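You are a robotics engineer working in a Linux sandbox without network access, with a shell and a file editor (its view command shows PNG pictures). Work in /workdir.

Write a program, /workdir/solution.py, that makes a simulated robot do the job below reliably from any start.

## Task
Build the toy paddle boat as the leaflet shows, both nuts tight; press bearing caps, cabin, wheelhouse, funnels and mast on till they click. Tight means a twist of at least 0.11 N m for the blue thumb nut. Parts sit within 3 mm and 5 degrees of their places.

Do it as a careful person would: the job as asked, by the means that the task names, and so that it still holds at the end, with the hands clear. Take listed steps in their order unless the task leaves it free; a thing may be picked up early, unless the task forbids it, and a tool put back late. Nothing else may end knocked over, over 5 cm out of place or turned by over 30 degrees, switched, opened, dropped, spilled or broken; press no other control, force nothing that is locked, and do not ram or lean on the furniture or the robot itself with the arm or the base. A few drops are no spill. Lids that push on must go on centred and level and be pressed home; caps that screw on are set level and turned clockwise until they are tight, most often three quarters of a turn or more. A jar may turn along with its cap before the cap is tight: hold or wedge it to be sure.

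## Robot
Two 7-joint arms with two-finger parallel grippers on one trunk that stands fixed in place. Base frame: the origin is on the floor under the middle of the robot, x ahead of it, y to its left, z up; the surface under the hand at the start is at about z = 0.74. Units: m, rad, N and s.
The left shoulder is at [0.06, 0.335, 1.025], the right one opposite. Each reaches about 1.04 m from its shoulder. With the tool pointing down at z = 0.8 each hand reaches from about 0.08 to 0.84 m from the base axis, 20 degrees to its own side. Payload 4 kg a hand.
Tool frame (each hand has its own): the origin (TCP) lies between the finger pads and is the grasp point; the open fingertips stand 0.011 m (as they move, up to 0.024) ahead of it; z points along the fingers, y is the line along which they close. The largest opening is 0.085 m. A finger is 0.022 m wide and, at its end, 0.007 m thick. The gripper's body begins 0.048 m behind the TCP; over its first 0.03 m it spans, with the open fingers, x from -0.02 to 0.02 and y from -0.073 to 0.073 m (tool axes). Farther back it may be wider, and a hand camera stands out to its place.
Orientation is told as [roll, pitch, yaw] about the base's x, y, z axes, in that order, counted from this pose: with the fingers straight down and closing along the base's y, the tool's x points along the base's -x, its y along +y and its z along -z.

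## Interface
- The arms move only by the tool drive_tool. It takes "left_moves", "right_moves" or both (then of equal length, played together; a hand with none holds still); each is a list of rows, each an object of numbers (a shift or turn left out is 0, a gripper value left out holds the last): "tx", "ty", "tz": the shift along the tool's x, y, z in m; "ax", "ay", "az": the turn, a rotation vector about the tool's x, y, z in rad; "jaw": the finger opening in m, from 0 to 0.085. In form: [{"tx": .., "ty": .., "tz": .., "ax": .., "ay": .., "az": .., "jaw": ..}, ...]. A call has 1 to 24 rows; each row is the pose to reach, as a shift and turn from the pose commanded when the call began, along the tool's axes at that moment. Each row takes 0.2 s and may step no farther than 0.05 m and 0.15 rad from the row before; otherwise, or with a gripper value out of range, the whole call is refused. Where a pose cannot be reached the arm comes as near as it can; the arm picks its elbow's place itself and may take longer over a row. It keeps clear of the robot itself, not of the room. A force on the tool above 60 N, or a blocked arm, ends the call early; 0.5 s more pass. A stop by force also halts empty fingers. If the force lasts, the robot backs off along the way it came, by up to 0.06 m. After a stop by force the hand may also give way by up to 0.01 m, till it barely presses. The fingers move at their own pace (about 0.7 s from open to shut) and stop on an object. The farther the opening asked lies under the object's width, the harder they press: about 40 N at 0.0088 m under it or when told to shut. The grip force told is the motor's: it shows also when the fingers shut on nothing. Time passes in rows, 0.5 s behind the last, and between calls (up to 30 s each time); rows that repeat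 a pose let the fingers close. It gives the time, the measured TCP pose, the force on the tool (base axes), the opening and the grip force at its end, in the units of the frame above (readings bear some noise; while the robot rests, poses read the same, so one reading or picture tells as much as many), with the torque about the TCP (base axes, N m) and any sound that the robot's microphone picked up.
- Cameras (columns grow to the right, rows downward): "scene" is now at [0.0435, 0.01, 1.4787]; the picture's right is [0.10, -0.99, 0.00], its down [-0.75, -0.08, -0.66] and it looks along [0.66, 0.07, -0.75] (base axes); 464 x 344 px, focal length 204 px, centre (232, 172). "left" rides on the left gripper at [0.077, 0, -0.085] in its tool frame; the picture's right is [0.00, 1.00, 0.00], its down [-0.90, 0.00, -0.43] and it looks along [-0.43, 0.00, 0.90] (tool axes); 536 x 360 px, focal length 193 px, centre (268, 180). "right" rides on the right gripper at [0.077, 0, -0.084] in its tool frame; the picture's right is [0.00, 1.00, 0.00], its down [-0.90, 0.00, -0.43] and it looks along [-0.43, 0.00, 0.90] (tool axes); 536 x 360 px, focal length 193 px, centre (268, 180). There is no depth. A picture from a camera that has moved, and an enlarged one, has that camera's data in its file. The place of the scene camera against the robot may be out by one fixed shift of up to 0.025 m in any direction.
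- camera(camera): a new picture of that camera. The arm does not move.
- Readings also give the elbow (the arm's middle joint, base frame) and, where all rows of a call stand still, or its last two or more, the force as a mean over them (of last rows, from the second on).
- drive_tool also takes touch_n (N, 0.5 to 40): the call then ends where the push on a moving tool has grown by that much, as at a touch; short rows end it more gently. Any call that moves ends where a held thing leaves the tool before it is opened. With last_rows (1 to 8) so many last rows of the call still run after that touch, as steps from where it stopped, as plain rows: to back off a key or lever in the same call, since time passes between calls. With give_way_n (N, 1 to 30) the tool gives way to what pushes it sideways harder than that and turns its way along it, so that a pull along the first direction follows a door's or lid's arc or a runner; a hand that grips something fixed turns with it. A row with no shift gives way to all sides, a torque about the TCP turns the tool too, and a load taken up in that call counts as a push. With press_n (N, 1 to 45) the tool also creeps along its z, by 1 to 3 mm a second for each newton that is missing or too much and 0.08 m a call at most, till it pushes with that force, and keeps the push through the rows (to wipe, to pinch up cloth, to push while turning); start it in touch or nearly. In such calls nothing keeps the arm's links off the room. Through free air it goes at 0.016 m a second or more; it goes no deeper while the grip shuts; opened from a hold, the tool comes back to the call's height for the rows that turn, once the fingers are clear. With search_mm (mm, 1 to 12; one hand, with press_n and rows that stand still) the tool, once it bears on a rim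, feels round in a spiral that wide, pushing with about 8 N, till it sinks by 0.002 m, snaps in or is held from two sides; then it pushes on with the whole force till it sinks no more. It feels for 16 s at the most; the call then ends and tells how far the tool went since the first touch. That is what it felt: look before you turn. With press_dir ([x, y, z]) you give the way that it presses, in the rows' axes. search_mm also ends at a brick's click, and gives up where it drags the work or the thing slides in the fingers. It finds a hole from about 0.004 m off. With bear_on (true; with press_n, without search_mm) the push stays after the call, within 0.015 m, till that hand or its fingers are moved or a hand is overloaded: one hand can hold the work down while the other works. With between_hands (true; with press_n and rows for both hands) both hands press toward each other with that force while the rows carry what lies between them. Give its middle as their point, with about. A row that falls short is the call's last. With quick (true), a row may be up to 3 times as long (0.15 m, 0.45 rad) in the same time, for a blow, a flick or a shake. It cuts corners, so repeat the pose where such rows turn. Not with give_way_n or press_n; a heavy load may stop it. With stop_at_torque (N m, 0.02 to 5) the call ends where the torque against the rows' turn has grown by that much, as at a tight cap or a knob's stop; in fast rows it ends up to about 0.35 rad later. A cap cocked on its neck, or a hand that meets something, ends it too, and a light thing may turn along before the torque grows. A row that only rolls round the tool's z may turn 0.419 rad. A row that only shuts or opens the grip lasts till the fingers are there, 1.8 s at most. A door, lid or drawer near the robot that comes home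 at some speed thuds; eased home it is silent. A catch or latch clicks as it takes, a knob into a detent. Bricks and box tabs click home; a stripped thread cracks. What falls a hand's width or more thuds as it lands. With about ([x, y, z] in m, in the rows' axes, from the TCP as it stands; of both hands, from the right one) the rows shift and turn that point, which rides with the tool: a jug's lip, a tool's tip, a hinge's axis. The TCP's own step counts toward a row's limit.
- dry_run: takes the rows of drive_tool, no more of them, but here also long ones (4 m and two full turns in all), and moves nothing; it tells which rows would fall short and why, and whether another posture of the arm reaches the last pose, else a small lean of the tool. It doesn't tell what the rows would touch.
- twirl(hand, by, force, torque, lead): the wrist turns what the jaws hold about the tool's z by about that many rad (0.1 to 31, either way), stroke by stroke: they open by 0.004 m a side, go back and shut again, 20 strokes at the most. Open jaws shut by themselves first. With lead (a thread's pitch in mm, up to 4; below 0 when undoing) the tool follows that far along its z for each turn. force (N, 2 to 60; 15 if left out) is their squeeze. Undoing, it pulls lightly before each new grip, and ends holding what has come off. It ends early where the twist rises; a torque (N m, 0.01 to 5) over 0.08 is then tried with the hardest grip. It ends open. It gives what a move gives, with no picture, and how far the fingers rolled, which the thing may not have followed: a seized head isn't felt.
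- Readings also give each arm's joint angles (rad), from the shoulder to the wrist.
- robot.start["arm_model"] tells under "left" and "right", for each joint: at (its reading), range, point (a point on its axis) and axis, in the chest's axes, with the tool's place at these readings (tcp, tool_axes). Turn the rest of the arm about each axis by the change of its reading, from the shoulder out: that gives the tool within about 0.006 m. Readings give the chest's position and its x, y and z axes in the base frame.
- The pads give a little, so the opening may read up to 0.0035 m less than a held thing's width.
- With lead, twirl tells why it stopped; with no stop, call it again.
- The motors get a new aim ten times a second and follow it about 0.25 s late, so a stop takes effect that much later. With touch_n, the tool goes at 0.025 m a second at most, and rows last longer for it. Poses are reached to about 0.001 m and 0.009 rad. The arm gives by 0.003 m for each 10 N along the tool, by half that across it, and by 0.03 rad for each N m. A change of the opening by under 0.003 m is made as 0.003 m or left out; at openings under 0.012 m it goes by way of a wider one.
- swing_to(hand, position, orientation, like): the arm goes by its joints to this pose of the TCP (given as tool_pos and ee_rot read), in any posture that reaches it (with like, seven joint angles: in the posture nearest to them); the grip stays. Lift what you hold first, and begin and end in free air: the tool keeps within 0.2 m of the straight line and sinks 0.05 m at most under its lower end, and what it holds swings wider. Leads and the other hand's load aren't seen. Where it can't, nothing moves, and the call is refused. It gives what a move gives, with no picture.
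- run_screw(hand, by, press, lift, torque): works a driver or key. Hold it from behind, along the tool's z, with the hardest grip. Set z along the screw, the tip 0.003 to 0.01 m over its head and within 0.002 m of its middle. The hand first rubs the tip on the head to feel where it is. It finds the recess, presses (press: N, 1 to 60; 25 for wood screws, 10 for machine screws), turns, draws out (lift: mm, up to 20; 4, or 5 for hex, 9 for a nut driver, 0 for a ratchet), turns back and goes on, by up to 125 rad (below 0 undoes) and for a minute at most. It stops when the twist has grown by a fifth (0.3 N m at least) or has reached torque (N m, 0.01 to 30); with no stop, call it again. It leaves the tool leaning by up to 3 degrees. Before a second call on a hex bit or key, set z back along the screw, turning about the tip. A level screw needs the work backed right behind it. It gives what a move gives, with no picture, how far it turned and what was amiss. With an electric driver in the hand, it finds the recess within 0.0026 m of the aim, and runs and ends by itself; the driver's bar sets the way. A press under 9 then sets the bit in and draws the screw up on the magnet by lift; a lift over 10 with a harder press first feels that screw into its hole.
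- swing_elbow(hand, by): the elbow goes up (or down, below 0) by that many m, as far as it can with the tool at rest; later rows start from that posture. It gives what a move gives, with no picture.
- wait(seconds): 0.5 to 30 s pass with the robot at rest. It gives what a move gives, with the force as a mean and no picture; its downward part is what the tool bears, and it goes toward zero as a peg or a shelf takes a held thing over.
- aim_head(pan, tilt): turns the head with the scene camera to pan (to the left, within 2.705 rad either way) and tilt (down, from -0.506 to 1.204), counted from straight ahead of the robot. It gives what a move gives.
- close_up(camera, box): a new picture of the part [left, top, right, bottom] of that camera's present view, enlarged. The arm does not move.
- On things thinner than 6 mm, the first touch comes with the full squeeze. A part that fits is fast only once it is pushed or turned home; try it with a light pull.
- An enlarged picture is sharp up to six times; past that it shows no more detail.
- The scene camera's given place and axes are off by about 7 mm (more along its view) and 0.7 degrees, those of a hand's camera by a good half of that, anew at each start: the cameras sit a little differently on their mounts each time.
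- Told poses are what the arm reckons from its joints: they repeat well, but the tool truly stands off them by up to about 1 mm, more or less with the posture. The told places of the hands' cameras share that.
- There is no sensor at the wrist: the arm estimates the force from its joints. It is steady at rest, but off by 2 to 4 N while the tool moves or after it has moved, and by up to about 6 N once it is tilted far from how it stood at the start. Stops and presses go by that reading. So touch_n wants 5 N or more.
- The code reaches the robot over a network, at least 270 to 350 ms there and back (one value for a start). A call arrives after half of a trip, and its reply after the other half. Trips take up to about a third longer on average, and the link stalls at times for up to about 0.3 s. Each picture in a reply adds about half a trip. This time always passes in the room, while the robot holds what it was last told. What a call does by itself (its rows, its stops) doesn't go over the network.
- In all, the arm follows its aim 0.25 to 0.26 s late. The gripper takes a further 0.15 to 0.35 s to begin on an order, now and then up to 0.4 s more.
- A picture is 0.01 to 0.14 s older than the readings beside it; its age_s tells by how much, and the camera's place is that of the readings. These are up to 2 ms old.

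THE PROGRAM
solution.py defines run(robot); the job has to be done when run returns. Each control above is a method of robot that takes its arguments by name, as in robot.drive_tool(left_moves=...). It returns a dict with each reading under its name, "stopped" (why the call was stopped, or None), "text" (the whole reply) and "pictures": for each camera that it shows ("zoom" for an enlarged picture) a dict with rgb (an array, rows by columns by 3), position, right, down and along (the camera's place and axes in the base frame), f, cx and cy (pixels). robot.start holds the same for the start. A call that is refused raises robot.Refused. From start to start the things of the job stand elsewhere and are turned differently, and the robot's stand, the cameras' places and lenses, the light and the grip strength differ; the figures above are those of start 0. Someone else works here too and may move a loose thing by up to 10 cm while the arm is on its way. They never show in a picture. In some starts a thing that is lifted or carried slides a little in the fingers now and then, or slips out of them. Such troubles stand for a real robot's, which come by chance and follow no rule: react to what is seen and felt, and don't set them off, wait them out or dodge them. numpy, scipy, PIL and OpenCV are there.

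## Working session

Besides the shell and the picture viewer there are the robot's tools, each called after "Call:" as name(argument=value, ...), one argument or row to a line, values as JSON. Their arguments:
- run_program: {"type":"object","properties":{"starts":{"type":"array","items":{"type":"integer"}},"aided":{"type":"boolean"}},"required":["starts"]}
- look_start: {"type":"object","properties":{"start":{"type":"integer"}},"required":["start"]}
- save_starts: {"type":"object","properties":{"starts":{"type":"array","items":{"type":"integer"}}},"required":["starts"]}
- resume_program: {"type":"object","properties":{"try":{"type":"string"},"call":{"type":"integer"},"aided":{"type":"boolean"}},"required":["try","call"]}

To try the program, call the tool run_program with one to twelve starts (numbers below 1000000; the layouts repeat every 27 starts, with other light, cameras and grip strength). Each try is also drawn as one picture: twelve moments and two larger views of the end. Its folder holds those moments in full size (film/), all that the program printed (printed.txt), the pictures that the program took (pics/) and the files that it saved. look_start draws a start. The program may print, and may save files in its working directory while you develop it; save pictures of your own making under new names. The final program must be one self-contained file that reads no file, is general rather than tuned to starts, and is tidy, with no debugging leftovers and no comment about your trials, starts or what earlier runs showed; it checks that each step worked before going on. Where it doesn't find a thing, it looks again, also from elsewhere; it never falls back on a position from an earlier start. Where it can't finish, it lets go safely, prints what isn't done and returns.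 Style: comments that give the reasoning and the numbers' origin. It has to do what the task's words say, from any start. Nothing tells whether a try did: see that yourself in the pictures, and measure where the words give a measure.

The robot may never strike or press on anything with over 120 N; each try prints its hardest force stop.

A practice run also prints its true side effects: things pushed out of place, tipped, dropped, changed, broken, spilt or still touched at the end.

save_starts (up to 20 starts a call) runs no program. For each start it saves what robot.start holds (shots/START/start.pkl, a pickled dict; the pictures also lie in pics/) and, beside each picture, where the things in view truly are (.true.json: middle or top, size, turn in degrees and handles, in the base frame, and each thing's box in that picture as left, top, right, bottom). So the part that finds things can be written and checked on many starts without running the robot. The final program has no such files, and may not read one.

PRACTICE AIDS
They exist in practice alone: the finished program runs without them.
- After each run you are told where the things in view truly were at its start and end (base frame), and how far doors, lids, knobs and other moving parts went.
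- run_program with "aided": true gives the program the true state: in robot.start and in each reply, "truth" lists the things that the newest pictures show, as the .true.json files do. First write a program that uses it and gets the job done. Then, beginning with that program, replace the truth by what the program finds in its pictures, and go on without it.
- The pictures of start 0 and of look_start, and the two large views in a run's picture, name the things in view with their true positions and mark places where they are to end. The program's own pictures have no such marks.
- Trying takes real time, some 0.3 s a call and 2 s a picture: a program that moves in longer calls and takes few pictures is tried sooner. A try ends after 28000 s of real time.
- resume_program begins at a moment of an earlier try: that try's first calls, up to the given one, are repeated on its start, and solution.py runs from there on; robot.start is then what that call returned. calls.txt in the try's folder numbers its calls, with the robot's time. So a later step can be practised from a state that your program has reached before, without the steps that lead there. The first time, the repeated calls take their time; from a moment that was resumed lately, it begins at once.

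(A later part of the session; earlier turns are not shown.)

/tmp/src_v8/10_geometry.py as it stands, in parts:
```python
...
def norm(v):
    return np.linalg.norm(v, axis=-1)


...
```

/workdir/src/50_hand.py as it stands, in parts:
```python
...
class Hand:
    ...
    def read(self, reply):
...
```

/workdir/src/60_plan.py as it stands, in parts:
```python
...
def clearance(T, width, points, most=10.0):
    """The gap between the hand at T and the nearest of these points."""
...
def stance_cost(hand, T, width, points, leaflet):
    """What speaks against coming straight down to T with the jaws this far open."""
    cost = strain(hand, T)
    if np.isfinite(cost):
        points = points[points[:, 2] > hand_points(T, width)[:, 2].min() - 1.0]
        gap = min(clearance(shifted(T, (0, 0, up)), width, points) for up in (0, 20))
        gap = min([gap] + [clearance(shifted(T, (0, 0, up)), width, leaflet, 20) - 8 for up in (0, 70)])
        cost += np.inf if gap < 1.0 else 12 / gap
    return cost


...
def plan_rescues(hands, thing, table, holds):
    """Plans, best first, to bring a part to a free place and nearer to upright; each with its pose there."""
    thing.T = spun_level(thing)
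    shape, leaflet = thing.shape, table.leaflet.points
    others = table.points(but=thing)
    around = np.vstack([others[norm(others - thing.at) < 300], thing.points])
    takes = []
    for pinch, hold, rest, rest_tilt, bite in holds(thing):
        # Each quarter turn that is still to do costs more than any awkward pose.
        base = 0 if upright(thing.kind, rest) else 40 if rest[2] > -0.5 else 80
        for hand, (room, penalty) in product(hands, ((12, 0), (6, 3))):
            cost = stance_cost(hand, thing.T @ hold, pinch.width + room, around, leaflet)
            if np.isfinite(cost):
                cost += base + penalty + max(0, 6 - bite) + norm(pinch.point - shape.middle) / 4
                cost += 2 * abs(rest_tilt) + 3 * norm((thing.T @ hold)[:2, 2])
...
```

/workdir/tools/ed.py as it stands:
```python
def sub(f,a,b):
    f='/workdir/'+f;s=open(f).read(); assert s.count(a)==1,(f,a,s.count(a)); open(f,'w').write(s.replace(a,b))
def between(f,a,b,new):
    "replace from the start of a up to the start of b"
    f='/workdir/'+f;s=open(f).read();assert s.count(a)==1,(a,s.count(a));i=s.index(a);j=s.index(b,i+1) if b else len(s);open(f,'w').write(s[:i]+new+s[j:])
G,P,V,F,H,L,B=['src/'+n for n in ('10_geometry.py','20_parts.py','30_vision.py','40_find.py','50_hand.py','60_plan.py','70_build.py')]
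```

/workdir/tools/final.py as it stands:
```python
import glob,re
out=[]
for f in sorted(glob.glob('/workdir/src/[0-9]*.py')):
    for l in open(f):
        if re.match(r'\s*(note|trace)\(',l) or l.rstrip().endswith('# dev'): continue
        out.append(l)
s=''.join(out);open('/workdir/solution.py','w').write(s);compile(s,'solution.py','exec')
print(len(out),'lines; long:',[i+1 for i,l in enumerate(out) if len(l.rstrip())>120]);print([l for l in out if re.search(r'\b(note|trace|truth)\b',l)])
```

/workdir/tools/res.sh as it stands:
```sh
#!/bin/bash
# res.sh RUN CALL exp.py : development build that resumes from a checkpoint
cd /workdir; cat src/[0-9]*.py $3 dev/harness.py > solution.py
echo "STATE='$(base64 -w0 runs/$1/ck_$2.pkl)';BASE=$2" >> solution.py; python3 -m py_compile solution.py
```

View /workdir/view/a.png

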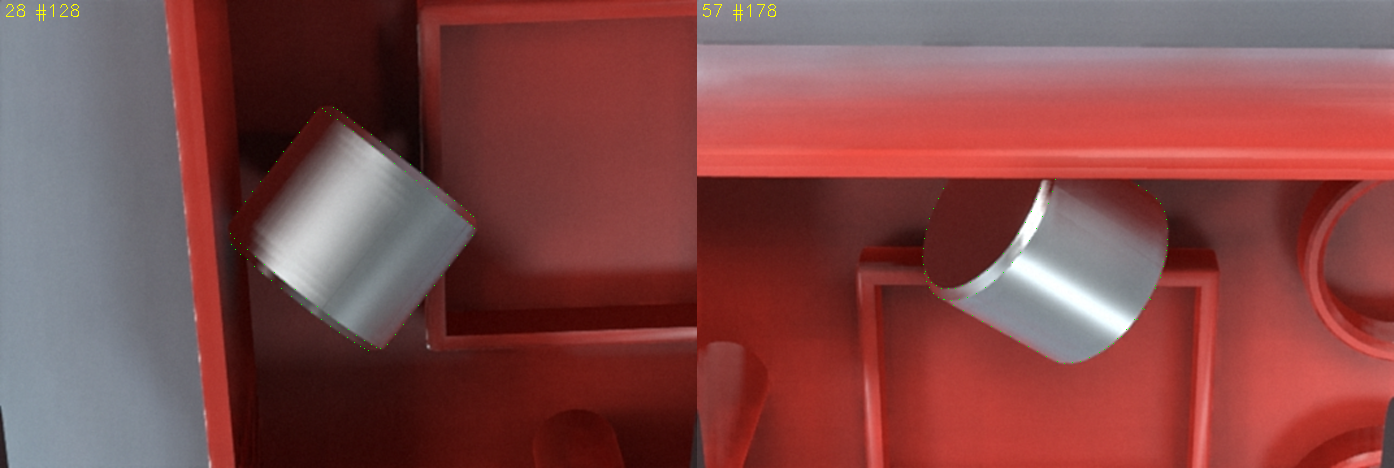

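```bash
cd /workdir && python3 - <<'E'
exec(open('tools/ed.py').read())
sub(L,'''    around = np.vstack([others[norm(others - thing.at) < 300], thing.points])
''','''    near = others[norm(others - thing.at) < 300]
    around = np.vstack([near, thing.points])
''')
sub(L,'''            if np.isfinite(cost):
                cost += base + penalty''','''            # The fingers must be free when shut, too, or they might pinch a thin wall along with the part.
            if np.isfinite(cost) and clearance(thing.T @ hold, pinch.width + 1, near) > 0:
                cost += base + penalty''')
E
OMP_NUM_THREADS=1 timeout 570 python3 dev/tskew.py 0 2>&1 | cut -c1-170
```

```text
162 -1.2715215458339182  | NONE 10s | l cost 56 w 29.5 open 41.5 tilt -0.00 yaw 0.26 tcp [-5.79 -1.54 16.71] 4s
weight [16.09 -8.51 21.59] [ 0.09 -0.51  0.86]  | l cost 13 w 24.0 open 36.0 tilt 0.00 yaw -0.44 tcp [ 1.87  1.85 18.45] 18s
weight [-9.46 -1.36 19.66] [ 0.91  0.14 -0.39]  | l cost 18 w 24.0 open 36.0 tilt 0.00 yaw -1.33 tcp [ 0.65 -2.59 18.19] 20s
weight [-43.04 -27.71  22.55] [-0.33  0.79  0.52]  | l cost 20 w 24.0 open 36.0 tilt 0.00 yaw -0.14 tcp [10.25 -6.46 21.75] 8s
weight [-73.55  26.32  20.68] [-0.14 -0.83 -0.54]  | NONE 9s | NONE 5s
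weight [-60.58  27.42  23.06] [ 0.75  0.45 -0.49]  | r cost 28 w 24.0 open 36.0 tilt 0.00 yaw 2.58 tcp [-14.43  -2.4   20.03] 10s
weight [-54.9    5.72  20.02] [-0.28  0.88 -0.38]  | l cost 64 w 24.0 open 30.0 tilt 0.00 yaw 0.59 tcp [-2.44 -7.12 18.53] 13s
float [27.12 15.22 55.61] [ 0.27 -0.94 -0.21]  | r cost 27 w 41.8 open 53.8 tilt -0.53 yaw -2.47 tcp [ -2.6  -12.46  22.84] 2s
float [-35.49  25.4   37.17] [ 0.94 -0.34  0.11]  | r cost 28 w 35.7 open 47.7 tilt -0.51 yaw -2.76 tcp [-7.08  9.96 30.86] 5s
float [ 10.   -16.01  30.21] [0.16 0.21 0.97]  | l cost 22 w 41.8 open 53.8 tilt 0.30 yaw -0.80 tcp [ 5.42  0.25 26.89] 6s
float [-52.97   8.29  29.87] [-0.01 -0.26  0.97]  | r cost 15 w 35.7 open 47.7 tilt 0.29 yaw 0.16 tcp [ 2.15 -6.77 26.21] 6s
float [-65.83 -25.23  41.72] [-0.56  0.31 -0.77]  | l cost 18 w 35.7 open 47.7 tilt 0.00 yaw -0.07 tcp [-5.91 10.08 29.27] 2s
float [ 9.37 20.06 29.69] [-0.02  1.    0.03]  | l cost 62 w 27.6 open 39.6 tilt -0.00 yaw 0.21 tcp [ 5.79  1.64 18.85] 6s
cap [-56.25  30.8   13.47] [-0.07 -0.35 -0.93]  | NONE 5s | NONE 6s
cap [ 66.76 -12.11  11.89] [-0.03  0.14  0.99]  | NONE 4s | l cost 23 w 31.2 open 37.2 tilt 0.30 yaw -1.83 tcp [ 1.58  6.18 20.61] 8s
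cap [ 4.96 16.8  17.43] [-0.03  0.08 -1.  ]  | r cost 68 w 11.8 open 23.8 tilt -0.30 yaw 3.06 tcp [-6.41  2.37 21.35] 4s
cap [37.92 20.11 12.11] [-0.   -0.99 -0.13]  | r cost 59 w 29.8 open 41.8 tilt 0.00 yaw 0.47 tcp [-0.03  0.06 21.69] 4s
cap [-13.4    8.54  15.97] [ 0.19 -0.61 -0.77]  | r cost 74 w 29.8 open 35.8 tilt -0.29 yaw 1.99 tcp [-7.11  3.35 24.24] 2s
cap [ 28.29 -21.16  16.27] [-0.2   0.22 -0.95]  | r cost 93 w 29.8 open 41.8 tilt -0.00 yaw 0.20 tcp [ 6.92 -2.58 19.39] 5s
funnel [62.8  19.29 60.74] [-0.96 -0.05 -0.27]  | l cost 53 w 37.9 open 49.9 tilt 0.29 yaw -0.92 tcp [ 4.53  2.36 18.16] 19s
funnel [26.71 -2.14 69.61] [0.48 0.86 0.17]  | r cost 27 w 18.8 open 30.8 tilt -0.53 yaw -2.33 tcp [ 1.56 -6.46 18.85] 25s
funnel [-43.5  -39.38  64.6 ] [ 0.33 -0.41 -0.85]  | l cost 61 w 18.8 open 30.8 tilt -0.42 yaw -2.14 tcp [-13.11   0.99  25.54] 48s
funnel [  8.54 -14.3  111.75] [-0.86 -0.28 -0.44]  | l cost 59 w 18.8 open 30.8 tilt -0.44 yaw -1.63 tcp [-4.65 -3.27 16.88] 18s
funnel [-75.8   -0.03 108.61] [0.38 0.09 0.92]  | l cost 17 w 20.8 open 32.8 tilt 0.00 yaw 1.09 tcp [-2.53 -4.86 30.17] 46s
funnel [-17.42  11.79 150.  ] [0.09 0.99 0.09]  | l cost 24 w 18.8 open 30.8 tilt -0.26 yaw 0.09 tcp [ 0.07 10.75 18.13] 11s
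purple sailor [18.02  3.38 70.69] [-0.34 -0.49 -0.8 ]  | r cost 68 w 17.4 open 29.4 tilt 0.54 yaw 0.59 tcp [  0.5  -14.11  20.5 ] 11s
purple sailor [68.42 29.83 52.09] [-0.95 -0.3  -0.  ]  | r cost 52 w 35.5 open 47.5 tilt -0.00 yaw 0.02 tcp [-0.    0.02 16.15] 17s
purple sailor [-10.28 -31.95 110.78] [0.03 0.99 0.15]  | r cost 23 w 17.4 open 29.4 tilt -0.26 yaw 1.95 tcp [-8.38 -5.43 17.54] 9s
purple sailor [  9.78  -1.39 106.91] [-0.19 -0.91  0.37]  | r cost 25 w 17.4 open 29.4 tilt -0.00 yaw 2.62 tcp [ 2.85 -7.04 18.78] 9s
purple sailor [17.34  4.05 61.1 ] [-0.1   0.07 -0.99]  | r cost 75 w 17.4 open 23.4 tilt 1.24 yaw 1.75 tcp [ -0.95 -21.71  11.68] 32s
purple sailor [-11.    25.4  110.56] [ 0.17 -0.97 -0.14]  | l cost 64 w 17.4 open 23.4 tilt 0.26 yaw -0.91 tcp [ 6.87  9.07 18.25] 7s
ring [-31.45 -28.43  92.  ] [-0.94 -0.23  0.24]  | l cost 20 w 34.0 open 46.0 tilt -0.53 yaw -2.72 tcp [-16.82  -1.29  12.55] 10s
ring [-88.63  -7.07  74.37] [ 0.8   0.07 -0.6 ]  | l cost 22 w 34.0 open 46.0 tilt 0.00 yaw -1.51 tcp [-8.19 -6.25 19.52] 11s
ring [ 41.26 -33.11  55.2 ] [-0.39 -0.46  0.8 ]  | r cost 20 w 34.0 open 46.0 tilt 0.29 yaw 1.53 tcp [-6.04  2.11 19.75] 23s
ring [-36.97  38.18  78.  ] [-0.32 -0.46 -0.83]  | l cost 13 w 34.0 open 46.0 tilt 0.00 yaw 0.15 tcp [ 6.11  6.66 19.29] 9s
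ring [54.48 27.45 52.13] [-0.12  0.29  0.95]  | l cost 19 w 34.0 open 46.0 tilt 0.00 yaw -0.33 tcp [ 7.18  0.83 19.87] 21s
```

```bash
cd /workdir && grep -n "must be free when shut" -A2 src/60_plan.py && bash tools/res.sh 035_start162 81 dev/inject.py && echo built
```

```text
199:            # The fingers must be free when shut, too, or they might pinch a thin wall along with the part.
200-            if np.isfinite(cost) and clearance(thing.T @ hold, pinch.width + 1, near) > 0:
201-                cost += base + penalty + max(0, 6 - bite) + norm(pinch.point - shape.middle) / 4
built
```

Call:
resume_program(
  try="035_start162",
  call=81,
  aided=true,
)

```text
start 162: the program ran to its end; ended at 487 s after 111 calls; force stops 0; side effects: none; picture: runs/041_start162/film.png
truly, at the start (base frame, m): red boat hull middle [0.728, 0.087, 0.767], turned -74.0 degrees; steel ballast weight middle [0.59, 0.256, 0.75], turned -108.0 degrees; steel ballast weight middle [0.573, 0.33, 0.75], turned -107.0 degrees; orange float block middle [0.675, 0.457, 0.754], turned -58.0 degrees; yellow paddle wheel middle [0.668, 0.304, 0.766], turned -80.0 degrees; cream deck middle [0.87, -0.263, 0.747], turned -92.0 degrees; green sailor middle [0.626, -0.22, 0.758], turned -110.0 degrees; purple sailor middle [0.586, -0.188, 0.758], turned -70.0 degrees; orange life ring middle [0.582, -0.018, 0.745], turned -80.0 degrees; black bearing cap middle [0.649, 0.393, 0.746], turned -65.0 degrees; black bearing cap middle [0.704, 0.387, 0.746], turned -87.0 degrees; blue thumb nut middle [0.723, -0.087, 0.749], turned -63.0 degrees; blue thumb nut middle [0.689, -0.226, 0.749], turned -72.0 degrees; white cabin middle [0.798, 0.317, 0.761], turned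 -76.0 degrees; blue wheelhouse middle [0.789, 0.444, 0.757], turned -106.0 degrees; red funnel middle [0.767, -0.162, 0.759], turned -72.0 degrees
truly, at the end (base frame, m): red boat hull middle [0.646, 0.055, 0.767], turned -73.0 degrees; steel ballast weight middle [0.677, 0.031, 0.754], turned -61.0 degrees; steel ballast weight middle [0.778, 0.08, 0.75], turned 81.0 degrees; orange float block middle [0.675, 0.457, 0.754], turned -58.0 degrees; yellow paddle wheel middle [0.668, 0.304, 0.766], turned -80.0 degrees; cream deck middle [0.87, -0.263, 0.747], turned -92.0 degrees; green sailor middle [0.626, -0.22, 0.758], turned -110.0 degrees; purple sailor middle [0.586, -0.188, 0.758], turned -70.0 degrees; orange life ring middle [0.582, -0.018, 0.745], turned -80.0 degrees; black bearing cap middle [0.649, 0.393, 0.746], turned -65.0 degrees; black bearing cap middle [0.704, 0.387, 0.746], turned -87.0 degrees; blue thumb nut middle [0.723, -0.087, 0.749], turned -63.0 degrees; blue thumb nut middle [0.689, -0.226, 0.749], turned -72.0 degrees; white cabin middle [0.798, 0.317, 0.761], turned -76.0 degrees; blue wheelhouse middle [0.789, 0.444, 0.757], turned -106.0 degrees; red funnel middle [0.767, -0.162, 0.759], turned -72.0 degrees
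```

```bash
cd /workdir && d=$(ls -d runs/*_start162 | tail -1); echo $d; grep -E "^\* (TROUBLE|rescue|sight|stray|recovered|depth|fitted|plan)" $d/log.txt | cut -c1-220; python3 tools/final.py
```

```text
runs/041_start162
* sight weight [669.97  88.61 760.  ] [668.47  78.11 769.5 ] 0.399 [-0.95  0.03 -0.3 ] [669.59  80.77 762.68] 748.571
* rescue weight left 55.999 Pinch(axis=1, width=np.float64(29.64877446841399), point=array([ 0., -0., 10.]), slack=(0, 0, 0), give=np.float64(11.859509787365596)) 41.649 take [ 0.  0. -1.] 0.262 put [ 0.  0. -1.] 0.0 [72
* stray 0.98 [-0.33  0.05  0.08]
* sight weight [717.51 180.   754.1 ] [727.17 179.67 755.6 ] 0.261 [-1.   -0.    0.01] [729.46 177.62 752.05] 740.0
* rescue weight left 19.683 Pinch(axis=1, width=24.0, point=(0, 0, 10), slack=(0, 0, 6), give=0.0) 36.0 take [-0.43 -0.   -0.9 ] -2.302 put [ 0.9   0.   -0.43] -1.309 [777.52  80.   760.  ] [ 0. -0. -1.]
* stray 0.871 [-0.03 -0.52  0.08]
* sight weight [777.51  80.   750.  ] [782.01  81.5  734.  ] 0.362 [ 0.  0. -1.] [778.11  80.08 750.04] 740.0
* recovered weight
* plan weight left 4.632 24.0 36.0 tilt 0.149 yaw -0.262 0.56
* fitted hull 0.75 [ 0.29 -0.1  -0.07] [ 0.2  -1.24 -0.28]
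* depth weight True [0.64 0.74 0.03]
* fitted weight 0.879 [ 0.4  -0.16  0.37] [-0.86  5.15 -0.  ]
2048 lines; long: []
[]
```

```bash
cd /workdir && cat src/00_head.py src/10_geometry.py src/20_parts.py | cut -c1-130; python3 -m pyflakes solution.py 2>&1 | head
```

```text
"""Builds the toy paddle boat of the leaflet with two arms and their hand cameras.

The program knows the shape of each part of the kit and finds it by fitting that shape to the
edges in a picture. It calibrates both cameras on the fingers, looks the table over and then
takes the leaflet's steps in order. Each part is measured in the fingers and against the part it
goes on, eased over its peg by touch, and then pressed till it clicks, twirled till it is tight or
seen to lie in its place. After a mishap it looks everything over again, stands up what has fallen
and repeats the step.

Lengths are in mm, angles in rad and forces in N; a pose is a 4 x 4 matrix in the base frame.
"""
from collections import namedtuple
from copy import copy
from functools import cached_property, lru_cache
from itertools import product

import cv2
import numpy as np
from scipy.ndimage import gaussian_filter1d
from scipy.spatial import cKDTree
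from scipy.spatial.transform import Rotation

UP = np.array([0.0, 0.0, 1.0])


# ---------------------------------------------------------------- poses

def pose(at=(0, 0, 0), turn=(0, 0, 0)):
    """A 4 x 4 pose from a place and a rotation vector."""
    T = np.eye(4)
    T[:3, :3] = Rotation.from_rotvec(turn).as_matrix()
    T[:3, 3] = at
    return T


def flat(x=0.0, y=0.0, z=0.0, yaw=0.0):
    """An upright pose."""
    return pose((x, y, z), (0, 0, yaw))


def inv(T):
    out = np.eye(4)
    out[:3, :3] = T[:3, :3].T
    out[:3, 3] = -T[:3, :3].T @ T[:3, 3]
    return out


def apply(T, points):
    return np.asarray(points, float) @ T[:3, :3].T + T[:3, 3]


def turn_of(T):
    return Rotation.from_matrix(T[:3, :3]).as_rotvec()


def yaw_of(T):
    return np.arctan2(T[1, 0], T[0, 0])


def wrap(angle):
    return (angle + np.pi) % (2 * np.pi) - np.pi


def norm(v):
    return np.linalg.norm(v, axis=-1)


def unit(v):
    v = np.asarray(v, float)
    return v / np.maximum(norm(v), 1e-12)[..., None]


def shifted(T, by):
    """The pose T moved by a vector in base axes."""
    return pose(by) @ T


# ---------------------------------------------------------------- shapes

def rectangle(length, width, x=0.0, y=0.0):
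    return np.array([[-1, -1], [1, -1], [1, 1], [-1, 1]]) * [length / 2, width / 2] + [x, y]


class Shape:
    """What a camera and a gripper need to know of a rigid thing.

    edges:  rows of point, tangent, the normals of the two faces that meet there, and whether
            they meet in a crease (if not, the edge shows only as an outline)
    skin:   rows of point, normal and paint, spread over the surface
    solids: convex pieces, as rows of planes, which hide what lies behind them
    """

    def __init__(self, spacing=1.5):
        self.edges, self.skin, self.solids = np.zeros((0, 13)), np.zeros((0, 7)), []
        self.edge_step, self.skin_step = spacing, 2 * spacing

    @cached_property
    def cloud(self):
        """Points all over the finished shape, to keep the hand clear of."""
        return np.vstack([self.edges[:, :3], self.skin[:, :3]])

    @cached_property
    def middle(self):
        return (self.cloud.min(0) + self.cloud.max(0)) / 2

    def _edge(self, points, tangent, first, second, crease):
        rows = [np.broadcast_to(a, points.shape) for a in (points, tangent, first, second)]
        self.edges = np.vstack([self.edges, np.column_stack(rows + [np.full(len(points), float(crease))])])

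    def _line(self, a, b, first, second, crease=True):
        count = max(1, round(norm(b - a) / self.edge_step + 0.013))
        self._edge(a + np.outer((np.arange(count) + 0.5) / count, b - a), unit(b - a), first, second, crease)

    def _skin(self, points, normals, paint):
        rows = np.column_stack([points, np.broadcast_to(normals, points.shape), np.full(len(points), paint)])
        self.skin = np.vstack([self.skin, rows])

    def _spread(self, low, high):
        count = max(1, round((high - low) / self.skin_step))
        return low + (high - low) * (np.arange(count) + 0.5) / count

    def solid(self, outline, low, high):
        """A convex piece over a counter-clockwise outline that only hides things."""
        outline = np.asarray(outline, float)
        side = unit(np.roll(outline, -1, 0) - outline) @ [[0, -1], [1, 0]]
        planes = np.column_stack([side, np.zeros(len(side)), (side * outline).sum(1)])
        self.solids.append(np.vstack([planes, [0, 0, 1, high], [0, 0, -1, -low]]))
        return self

    def wall(self, outline, low, high, paint, inward=False, rounded=False):
        """The upright faces along an outline, facing out of it or into it; a rounded top has no crease."""
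        corners = np.column_stack([outline, np.zeros(len(outline))])
        along = np.roll(corners, -1, 0) - corners
        facing = np.cross(unit(along), UP) * (-1 if inward else 1)
        for k, (a, d, n) in enumerate(zip(corners, along, facing)):
            self._line(a + high * UP, a + d + high * UP, n, UP, not rounded)
            self._line(a + low * UP, a + d + low * UP, n, -UP)
            self._line(a + low * UP, a + high * UP, n, facing[k - 1], n @ facing[k - 1] < 0.5)
            s, z = np.meshgrid(self._spread(0, norm(d)), self._spread(low, high))
            self._skin(a + np.outer(s, unit(d)) + np.outer(z, UP), n, paint)
        return self

    def face(self, outline, z, paint, normal=UP):
        outline = np.asarray(outline, np.float32)
        (x0, y0), (x1, y1) = outline.min(0), outline.max(0)
        inside = [(x, y, z) for x in self._spread(x0, x1) for y in self._spread(y0, y1)
                  if cv2.pointPolygonTest(outline, (float(x), float(y)), False) > 0]
        self._skin(np.array(inside), normal, paint)
        return self

    def prism(self, outline, low, high, paint, rounded=False):
        self.wall(outline, low, high, paint, rounded=rounded).solid(outline, low, high)
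        return self.face(outline, high, paint).face(outline, low, paint, -UP)

    def turned(self, profile, paint, x=0.0, y=0.0, solid=True):
        """A body of revolution; the profile's (radius, height) pairs run up its outside."""
        profile = np.asarray(profile, float)
        step = np.diff(profile, axis=0)
        facing = unit(step) @ [[0, -1], [1, 0]]
        count = 8 * int(np.clip(round(profile[:, 0].max() / 2 + 0.013), 3, 10))
        angle = (np.arange(count) + 0.5) * 2 * np.pi / count

        def spin(r, z, angles=angle):
            return np.column_stack([r * np.cos(angles), r * np.sin(angles), np.full(len(angles), z)])

        for k in range(1, len(profile) - 1):
            self._edge(spin(*profile[k]) + [x, y, 0], spin(1, 0, angle + np.pi / 2), spin(*facing[k - 1]),
                       spin(*facing[k]), facing[k - 1] @ facing[k] < 0.85)
        for start, d, n in zip(profile, step, facing):
            for r, z in start + np.outer(self._spread(0, norm(d)), unit(d)):
                around = np.linspace(0, 2 * np.pi, max(3, round(2 * np.pi * r / self.skin_step)), False)
                self._skin(spin(r, z, around) + [x, y, 0], spin(*n, around), paint)
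            if abs(d[1]) > 1.2:
                lines = max(1, round(norm(d) / self.edge_step + 0.013))
                for r, z in start + np.outer((np.arange(lines) + 0.5) / lines, d):
                    self._edge(spin(r, z) + [x, y, 0], spin(*unit(d)), spin(*n, angle - np.pi / count),
                               spin(*n, angle + np.pi / count), False)
            if solid and n[0] > 0.3:        # a flatter cone hides little, but spreads far when it is grown
                sides = spin(*n, np.arange(16) * np.pi / 8)
                planes = np.column_stack([sides, n @ start * 0.985 + 0.015 * n[1] * start[1] + sides @ [x, y, 0]])
                self.solids.append(np.vstack([planes, [0, 0, 1, start[1] + d[1]], [0, 0, -1, -start[1]]]))
        return self

    def peg(self, radius, low, high, paint, x=0.0, y=0.0, chamfer=0.0):
        top = [(radius, high - chamfer), (radius - chamfer, high)] if chamfer else [(radius, high)]
        return self.turned([(0, low), (radius, low)] + top + [(0, high)], paint, x, y)

    def socket(self, radius, x=0.0, z=0.0):
        """The mouth of a hole in the underside."""
        return self.turned([(radius - 1, z - 0.1), (radius, z - 0.1), (radius, z + 0.1)], ANY, x, solid=False)

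    def add(self, other, T=np.eye(4), solids_only=False):
        """Take in another shape that stands at pose T."""
        R, at = T[:3, :3], T[:3, 3]
        self.solids += [np.column_stack([s[:, :3] @ R.T, s[:, 3] + s[:, :3] @ R.T @ at]) for s in other.solids]
        if not solids_only:
            edges, skin = other.edges.copy(), other.skin.copy()
            edges[:, :12] = (edges[:, :12].reshape(-1, 3) @ R.T).reshape(-1, 12)
            skin[:, :6] = (skin[:, :6].reshape(-1, 3) @ R.T).reshape(-1, 6)
            edges[:, :3] += at
            skin[:, :3] += at
            self.edges, self.skin = np.vstack([self.edges, edges]), np.vstack([self.skin, skin])
        return self

    def hides(self, points, eye, margin=-0.15):
        """Which points lie behind this shape, grown by margin, as seen from eye."""
        if not self.solids or not len(points):
            return np.zeros(len(points), bool)
        planes = np.vstack(self.solids).astype(np.float32)
        first = np.cumsum([0] + [len(s) for s in self.solids[:-1]])
        hidden = []
        for batch in np.array_split(points, 1 + len(points) * len(planes) // 100000):      # to spare memory
            out = batch.astype(np.float32) @ planes[:, :3].T - planes[:, 3] - np.float32(margin)
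            rate = (eye - batch).astype(np.float32) @ planes[:, :3].T
            rate[np.abs(rate) < 1e-6] = 1e-6
            t = -out / rate
            enter = np.maximum.reduceat(np.where(rate < 0, t, 0), first, axis=1)
            leave = np.minimum.reduceat(np.where(rate > 0, t, 1), first, axis=1)
            hidden.append((np.maximum(enter, 0) < np.minimum(leave, 1)).any(1))
        return np.concatenate(hidden)

    def edges_seen(self, eye):
        """Indices of the edge rows that show from eye."""
        e = self.edges
        view = eye - e[:, :3]
        first, second = (view * e[:, 6:9]).sum(1) > 0, (view * e[:, 9:12]).sum(1) > 0
        rows = np.flatnonzero((first != second) | (first & second & (e[:, 12] > 0)))
        return rows[~self.hides(e[rows, :3], eye)]


# ---------------------------------------------------------------- the kit

# All sizes of the kit were measured in enlarged pictures from three sides. A part's origin is
# the middle of its underside and its x points to the bow; the hull shares the deck's origin.
PAINTS = RED, ORANGE, YELLOW, CREAM, WHITE, BLUE, BLACK, GREEN, PURPLE, STEEL, ANY = range(11)

PLAN = np.array([(-104.5, -48), (50.5, -48), (70.6, -42), (88.5, -27), (104.5, 0),
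                 (88.5, 27), (70.6, 42), (50.5, 48), (-104.5, 48)])
RIM, FLOOR, DECK_TOP, CABIN_TOP = 38.0, 4.0, 3.7, 34.0
STUDS = (36.7, -89.7)
AXLE_X, ARM_Y = -141.95, 35.0
BLOCK_X = -33.6


def hull_shape():
    side = unit(np.roll(PLAN, -1, 0) - PLAN) @ [[0, -1], [1, 0]]
    before = np.roll(side, 1, 0)
    inner = PLAN - 2.9 * (side + before) / (1 + (side * before).sum(1))[:, None]
    s = Shape().wall(PLAN, 0, RIM, RED).wall(inner, FLOOR, RIM, RED, inward=True)
    s.solid(PLAN, 0, FLOOR).face(inner, FLOOR, RED)
    for k in range(len(PLAN)):
        s.solid([PLAN[k - 1], PLAN[k], inner[k], inner[k - 1]], 0, RIM)
    for x in STUDS:
        s.peg(6, FLOOR, RIM, RED, x).peg(3, RIM, 53.9, WHITE, x, chamfer=0.6)
    s.wall(rectangle(43.2, 37.2, -45.5), FLOOR, 10.9, RED, inward=True)
    s.wall(rectangle(47.8, 41.8, -45.5), FLOOR, 10.9, RED)
    for sign in (-1, 1):
        s.turned([(14.7, FLOOR), (14.7, 9.9), (12.5, 9.9), (12.5, FLOOR)], RED, 4.6, 22 * sign, solid=False)
        y = ARM_Y * sign
        for a, b in ((-159.5, AXLE_X - 3.75), (AXLE_X + 3.75, -104.5)):
            s.prism(rectangle(b - a, 11.8, (a + b) / 2, y), 14.4, 37.8, RED)
        s.solid(rectangle(9.5, 12.2, AXLE_X, y), 14.4, 28)
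        for x in (AXLE_X - 10, AXLE_X + 10):
            s.peg(2.15, 37.8, 43.2, RED, x, y)
    return s


def deck_shape():
    s = Shape().prism(PLAN, 0, DECK_TOP, CREAM).prism(rectangle(61.9, 45.9, BLOCK_X), DECK_TOP, 13.6, CREAM)
    for x in STUDS:
        s.turned([(4.5, DECK_TOP), (3.5, DECK_TOP), (3.5, 2.7)], ANY, x, solid=False)
    for y in (-31, 31):
        s.peg(3.9, DECK_TOP, 11.8, CREAM, 15.5, y, chamfer=0.8)
    return s.peg(7, DECK_TOP, 14.5, CREAM, 72.7, chamfer=0.8)


def wheel_shape():
    """The wheel lying on its rims; the paddles only hide things, for they may stand at any angle."""
    half = Shape().peg(26.9, 21.5, 24.2, YELLOW).peg(7, 24.2, 27.3, YELLOW).peg(3, 27.3, 39.7, WHITE)
    core = Shape().peg(21, 0, 21.5, YELLOW)
    core.solids = Shape().peg(26, 0, 21.5, YELLOW).solids
    core.edges = core.edges[:0]
    half.add(core)
    return Shape().add(half, pose((0, 0, 26.6), (np.pi / 2, 0, 0))).add(half, pose((0, 0, 26.6), (-np.pi / 2, 0, 0)))


def cabin_shape():
    s = Shape().prism(rectangle(67.9, 51.9), 0, CABIN_TOP, WHITE)
    s.prism(rectangle(13.6, 15.6, 17), CABIN_TOP, 42, WHITE)
    porthole = Shape().turned([(4.9, -0.1), (4.9, 0.1), (0, 0.1)], ANY, solid=False)
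    for sign in (-1, 1):
        s.peg(5.95, CABIN_TOP, 43, WHITE, -21.2, 14.1 * sign, chamfer=0.8)
        for x in (-20.3, -0.2, 19.9):
            s.add(porthole, pose((x, 25.95 * sign, 17.9), (-sign * np.pi / 2, 0, 0)))
    return s


def wheelhouse_shape():
    s = Shape().prism(rectangle(25.9, 32), 0, 24.8, BLUE).prism(rectangle(31.9, 37.9, 1), 24.8, 27, WHITE)
    return s.peg(3, 27, 35, WHITE, -3, chamfer=0.6)


def sailor_shape(paint):
    s = Shape().turned([(0, 0), (8.7, 0), (8.7, 10.5), (8, 18.6), (3.9, 21.4)], paint)
    s.turned([(3.9, 21.4), (6.9, 26.1), (6.9, 31.3)], ANY)
    return s.turned([(6.9, 31.3), (8, 31.3), (8, 34.3), (0, 35.5)], WHITE)


def ring_shape():
    s = Shape().turned([(9.4, 0), (14, 0), (17, 3), (17, 6.9), (14, 9.9), (9.4, 9.9), (7.5, 8), (7.5, 1.9),
                        (9.4, 0)], ORANGE, solid=False)
    for angle in np.arange(12) * np.pi / 6:
        s.add(Shape().solid(rectangle(6, 7, 11.5), 0, 9), flat(0, 0, 0, angle))
    return s


def funnel_shape():
    s = Shape().turned([(0, 0), (9.4, 0), (9.4, 30)], RED)
    return s.turned([(9.4, 30), (10.4, 30), (10.4, 37.9), (6.3, 37.9), (6.3, 36.9)], BLACK)


def mast_shape():
    s = Shape().turned([(0, 0), (9.1, 0), (9.1, 8.5), (3.85, 12.6), (3.85, 38.7)], YELLOW)
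    return s.turned([(3.85, 38.7), (6, 41.8), (6, 44.8), (4, 46.9), (0, 46.9)], GREEN)


SHAPES = {
    "hull": hull_shape(),
    "weight": Shape().turned([(0, 0), (11, 0), (12, 1), (12, 19), (11, 20), (0, 20)], STEEL),
    "float": Shape().prism(rectangle(41.4, 35.5), 0.3, 27.6, ORANGE),
    "wheel": wheel_shape(),
    "cap": Shape().prism(rectangle(29.5, 11.25), 0.37, 11.63, BLACK, rounded=True),
    "deck": deck_shape(),
    "nut": Shape().turned([(0, 0), (10.7, 0), (10.7, 12.7), (9.6, 16.7), (0, 18)], BLUE).socket(3.4),
    "purple sailor": sailor_shape(PURPLE),
    "green sailor": sailor_shape(GREEN),
    "ring": ring_shape(),
    "cabin": cabin_shape(),
    "wheelhouse": wheelhouse_shape(),
    "funnel": funnel_shape(),
    "mast": mast_shape(),
}

# Only its groove and its holes tell which way up a cap lies; they are too soft to measure by.
MARKED_CAP = (Shape().prism(rectangle(29.7, 11.6), 0.2, 7.3, BLACK).socket(2.7, -10, 0.2).socket(2.7, 10, 0.2)
              .prism(rectangle(29.3, 11.1), 7.3, 11.63, BLACK, rounded=True))

# The leaflet is an A3 sheet that leans back by 0.48 rad; its origin is the middle of its foot.
LEAFLET = Shape(6).add(Shape(6).prism(rectangle(300, 420, 150), -1, 0, ANY), pose(turn=(0, 0.48 - np.pi / 2, 0)))


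# ---------------------------------------------------------------- the gripper

def tip_ahead(width):
    """How far the fingertips stand ahead of the TCP: they swing on a 36.9 x 43.6 mm link."""
    return 10.9 + np.sqrt(36.9 ** 2 + 43.6 ** 2 - (36.9 - (85.4 - width) / 2) ** 2) - 43.6


def pads_shape(width):
    """The finger pads in the tool frame: 22 x 37.5 mm with round tips, rubber on a grey plate."""
    angle = np.linspace(0, np.pi / 2, 5)
    corner = np.column_stack([6.2 + 4.8 * np.cos(angle), 4.8 * np.sin(angle) - 4.8])
    outline = np.vstack([[(-11, -37.45), (11, -37.45)], corner, corner[::-1] * [-1, 1]])
    pad = Shape().wall(outline, -1.55, 0, BLACK).wall(outline, -6.6, -1.55, ANY).solid(outline, -6.6, 0)
    pad.solid(rectangle(27, 40, 0, -61.5), -14, -1)
    T = pose((0, width / 2 + 0.05, tip_ahead(width)), (np.pi / 2, 0, 0))
    return Shape().add(pad, T).add(pad, flat(0, 0, 0, np.pi) @ T)


def gripper_boxes(width):
    """Boxes (low corner, high corner) in the tool frame that hold the whole hand."""
    y, z = width / 2, tip_ahead(width)
    finger = [((-11, y, z - 38), (11, y + 7, z - 3)),           # pad
              ((-9, y, z - 3), (9, y + 7, z)),                  # its round tip
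              ((-8, y + 7, z - 38), (8, y + 13, z - 7)),        # bracket
              ((-14, y, z - 56), (14, y + 18, z - 37)),         # knuckle
              ((-14, y + 18, z - 58), (14, y + 32, z - 42)),    # end of the outer link
              ((-20, 0, -100), (20, 73, z - 56))]               # links
    boxes = finger + [((x0, -y1, z0), (x1, -y0, z1)) for (x0, y0, z0), (x1, y1, z1) in finger]
    boxes += [((-20, -40, -80), (20, 40, -48)),                 # palm
              ((-45, -45, -135), (45, 45, -75)),                # body
              ((-50, -52, -330), (75, 52, -130)),               # wrist
              ((56, -24, -125), (108, 24, -70))]                # camera
    return np.array(boxes, float)


def gripper_shape(width):
    """The hand as its own camera sees it, as something that hides the view."""
    s, y, z = Shape(), width / 2, tip_ahead(width)
    for low, high in gripper_boxes(width)[:4]:
        s.solid(rectangle(*(high - low)[:2], *((high + low) / 2)[:2]), low[2], high[2])
    links = [(-58, 4), (z - 46, y + 1), (z - 47, y + 31), (z - 58, y + 33), (-75, 60), (-100, 60), (-100, 4)]
    s.add(Shape().solid(cv2.convexHull(np.float32(links))[:, 0], -19, 19), pose(turn=(0, -np.pi / 2, 0)))
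    return Shape().add(s).add(s, flat(yaw=np.pi)).solid(rectangle(40, 60), -100, -53)
python3.13: No module named pyflakes
```

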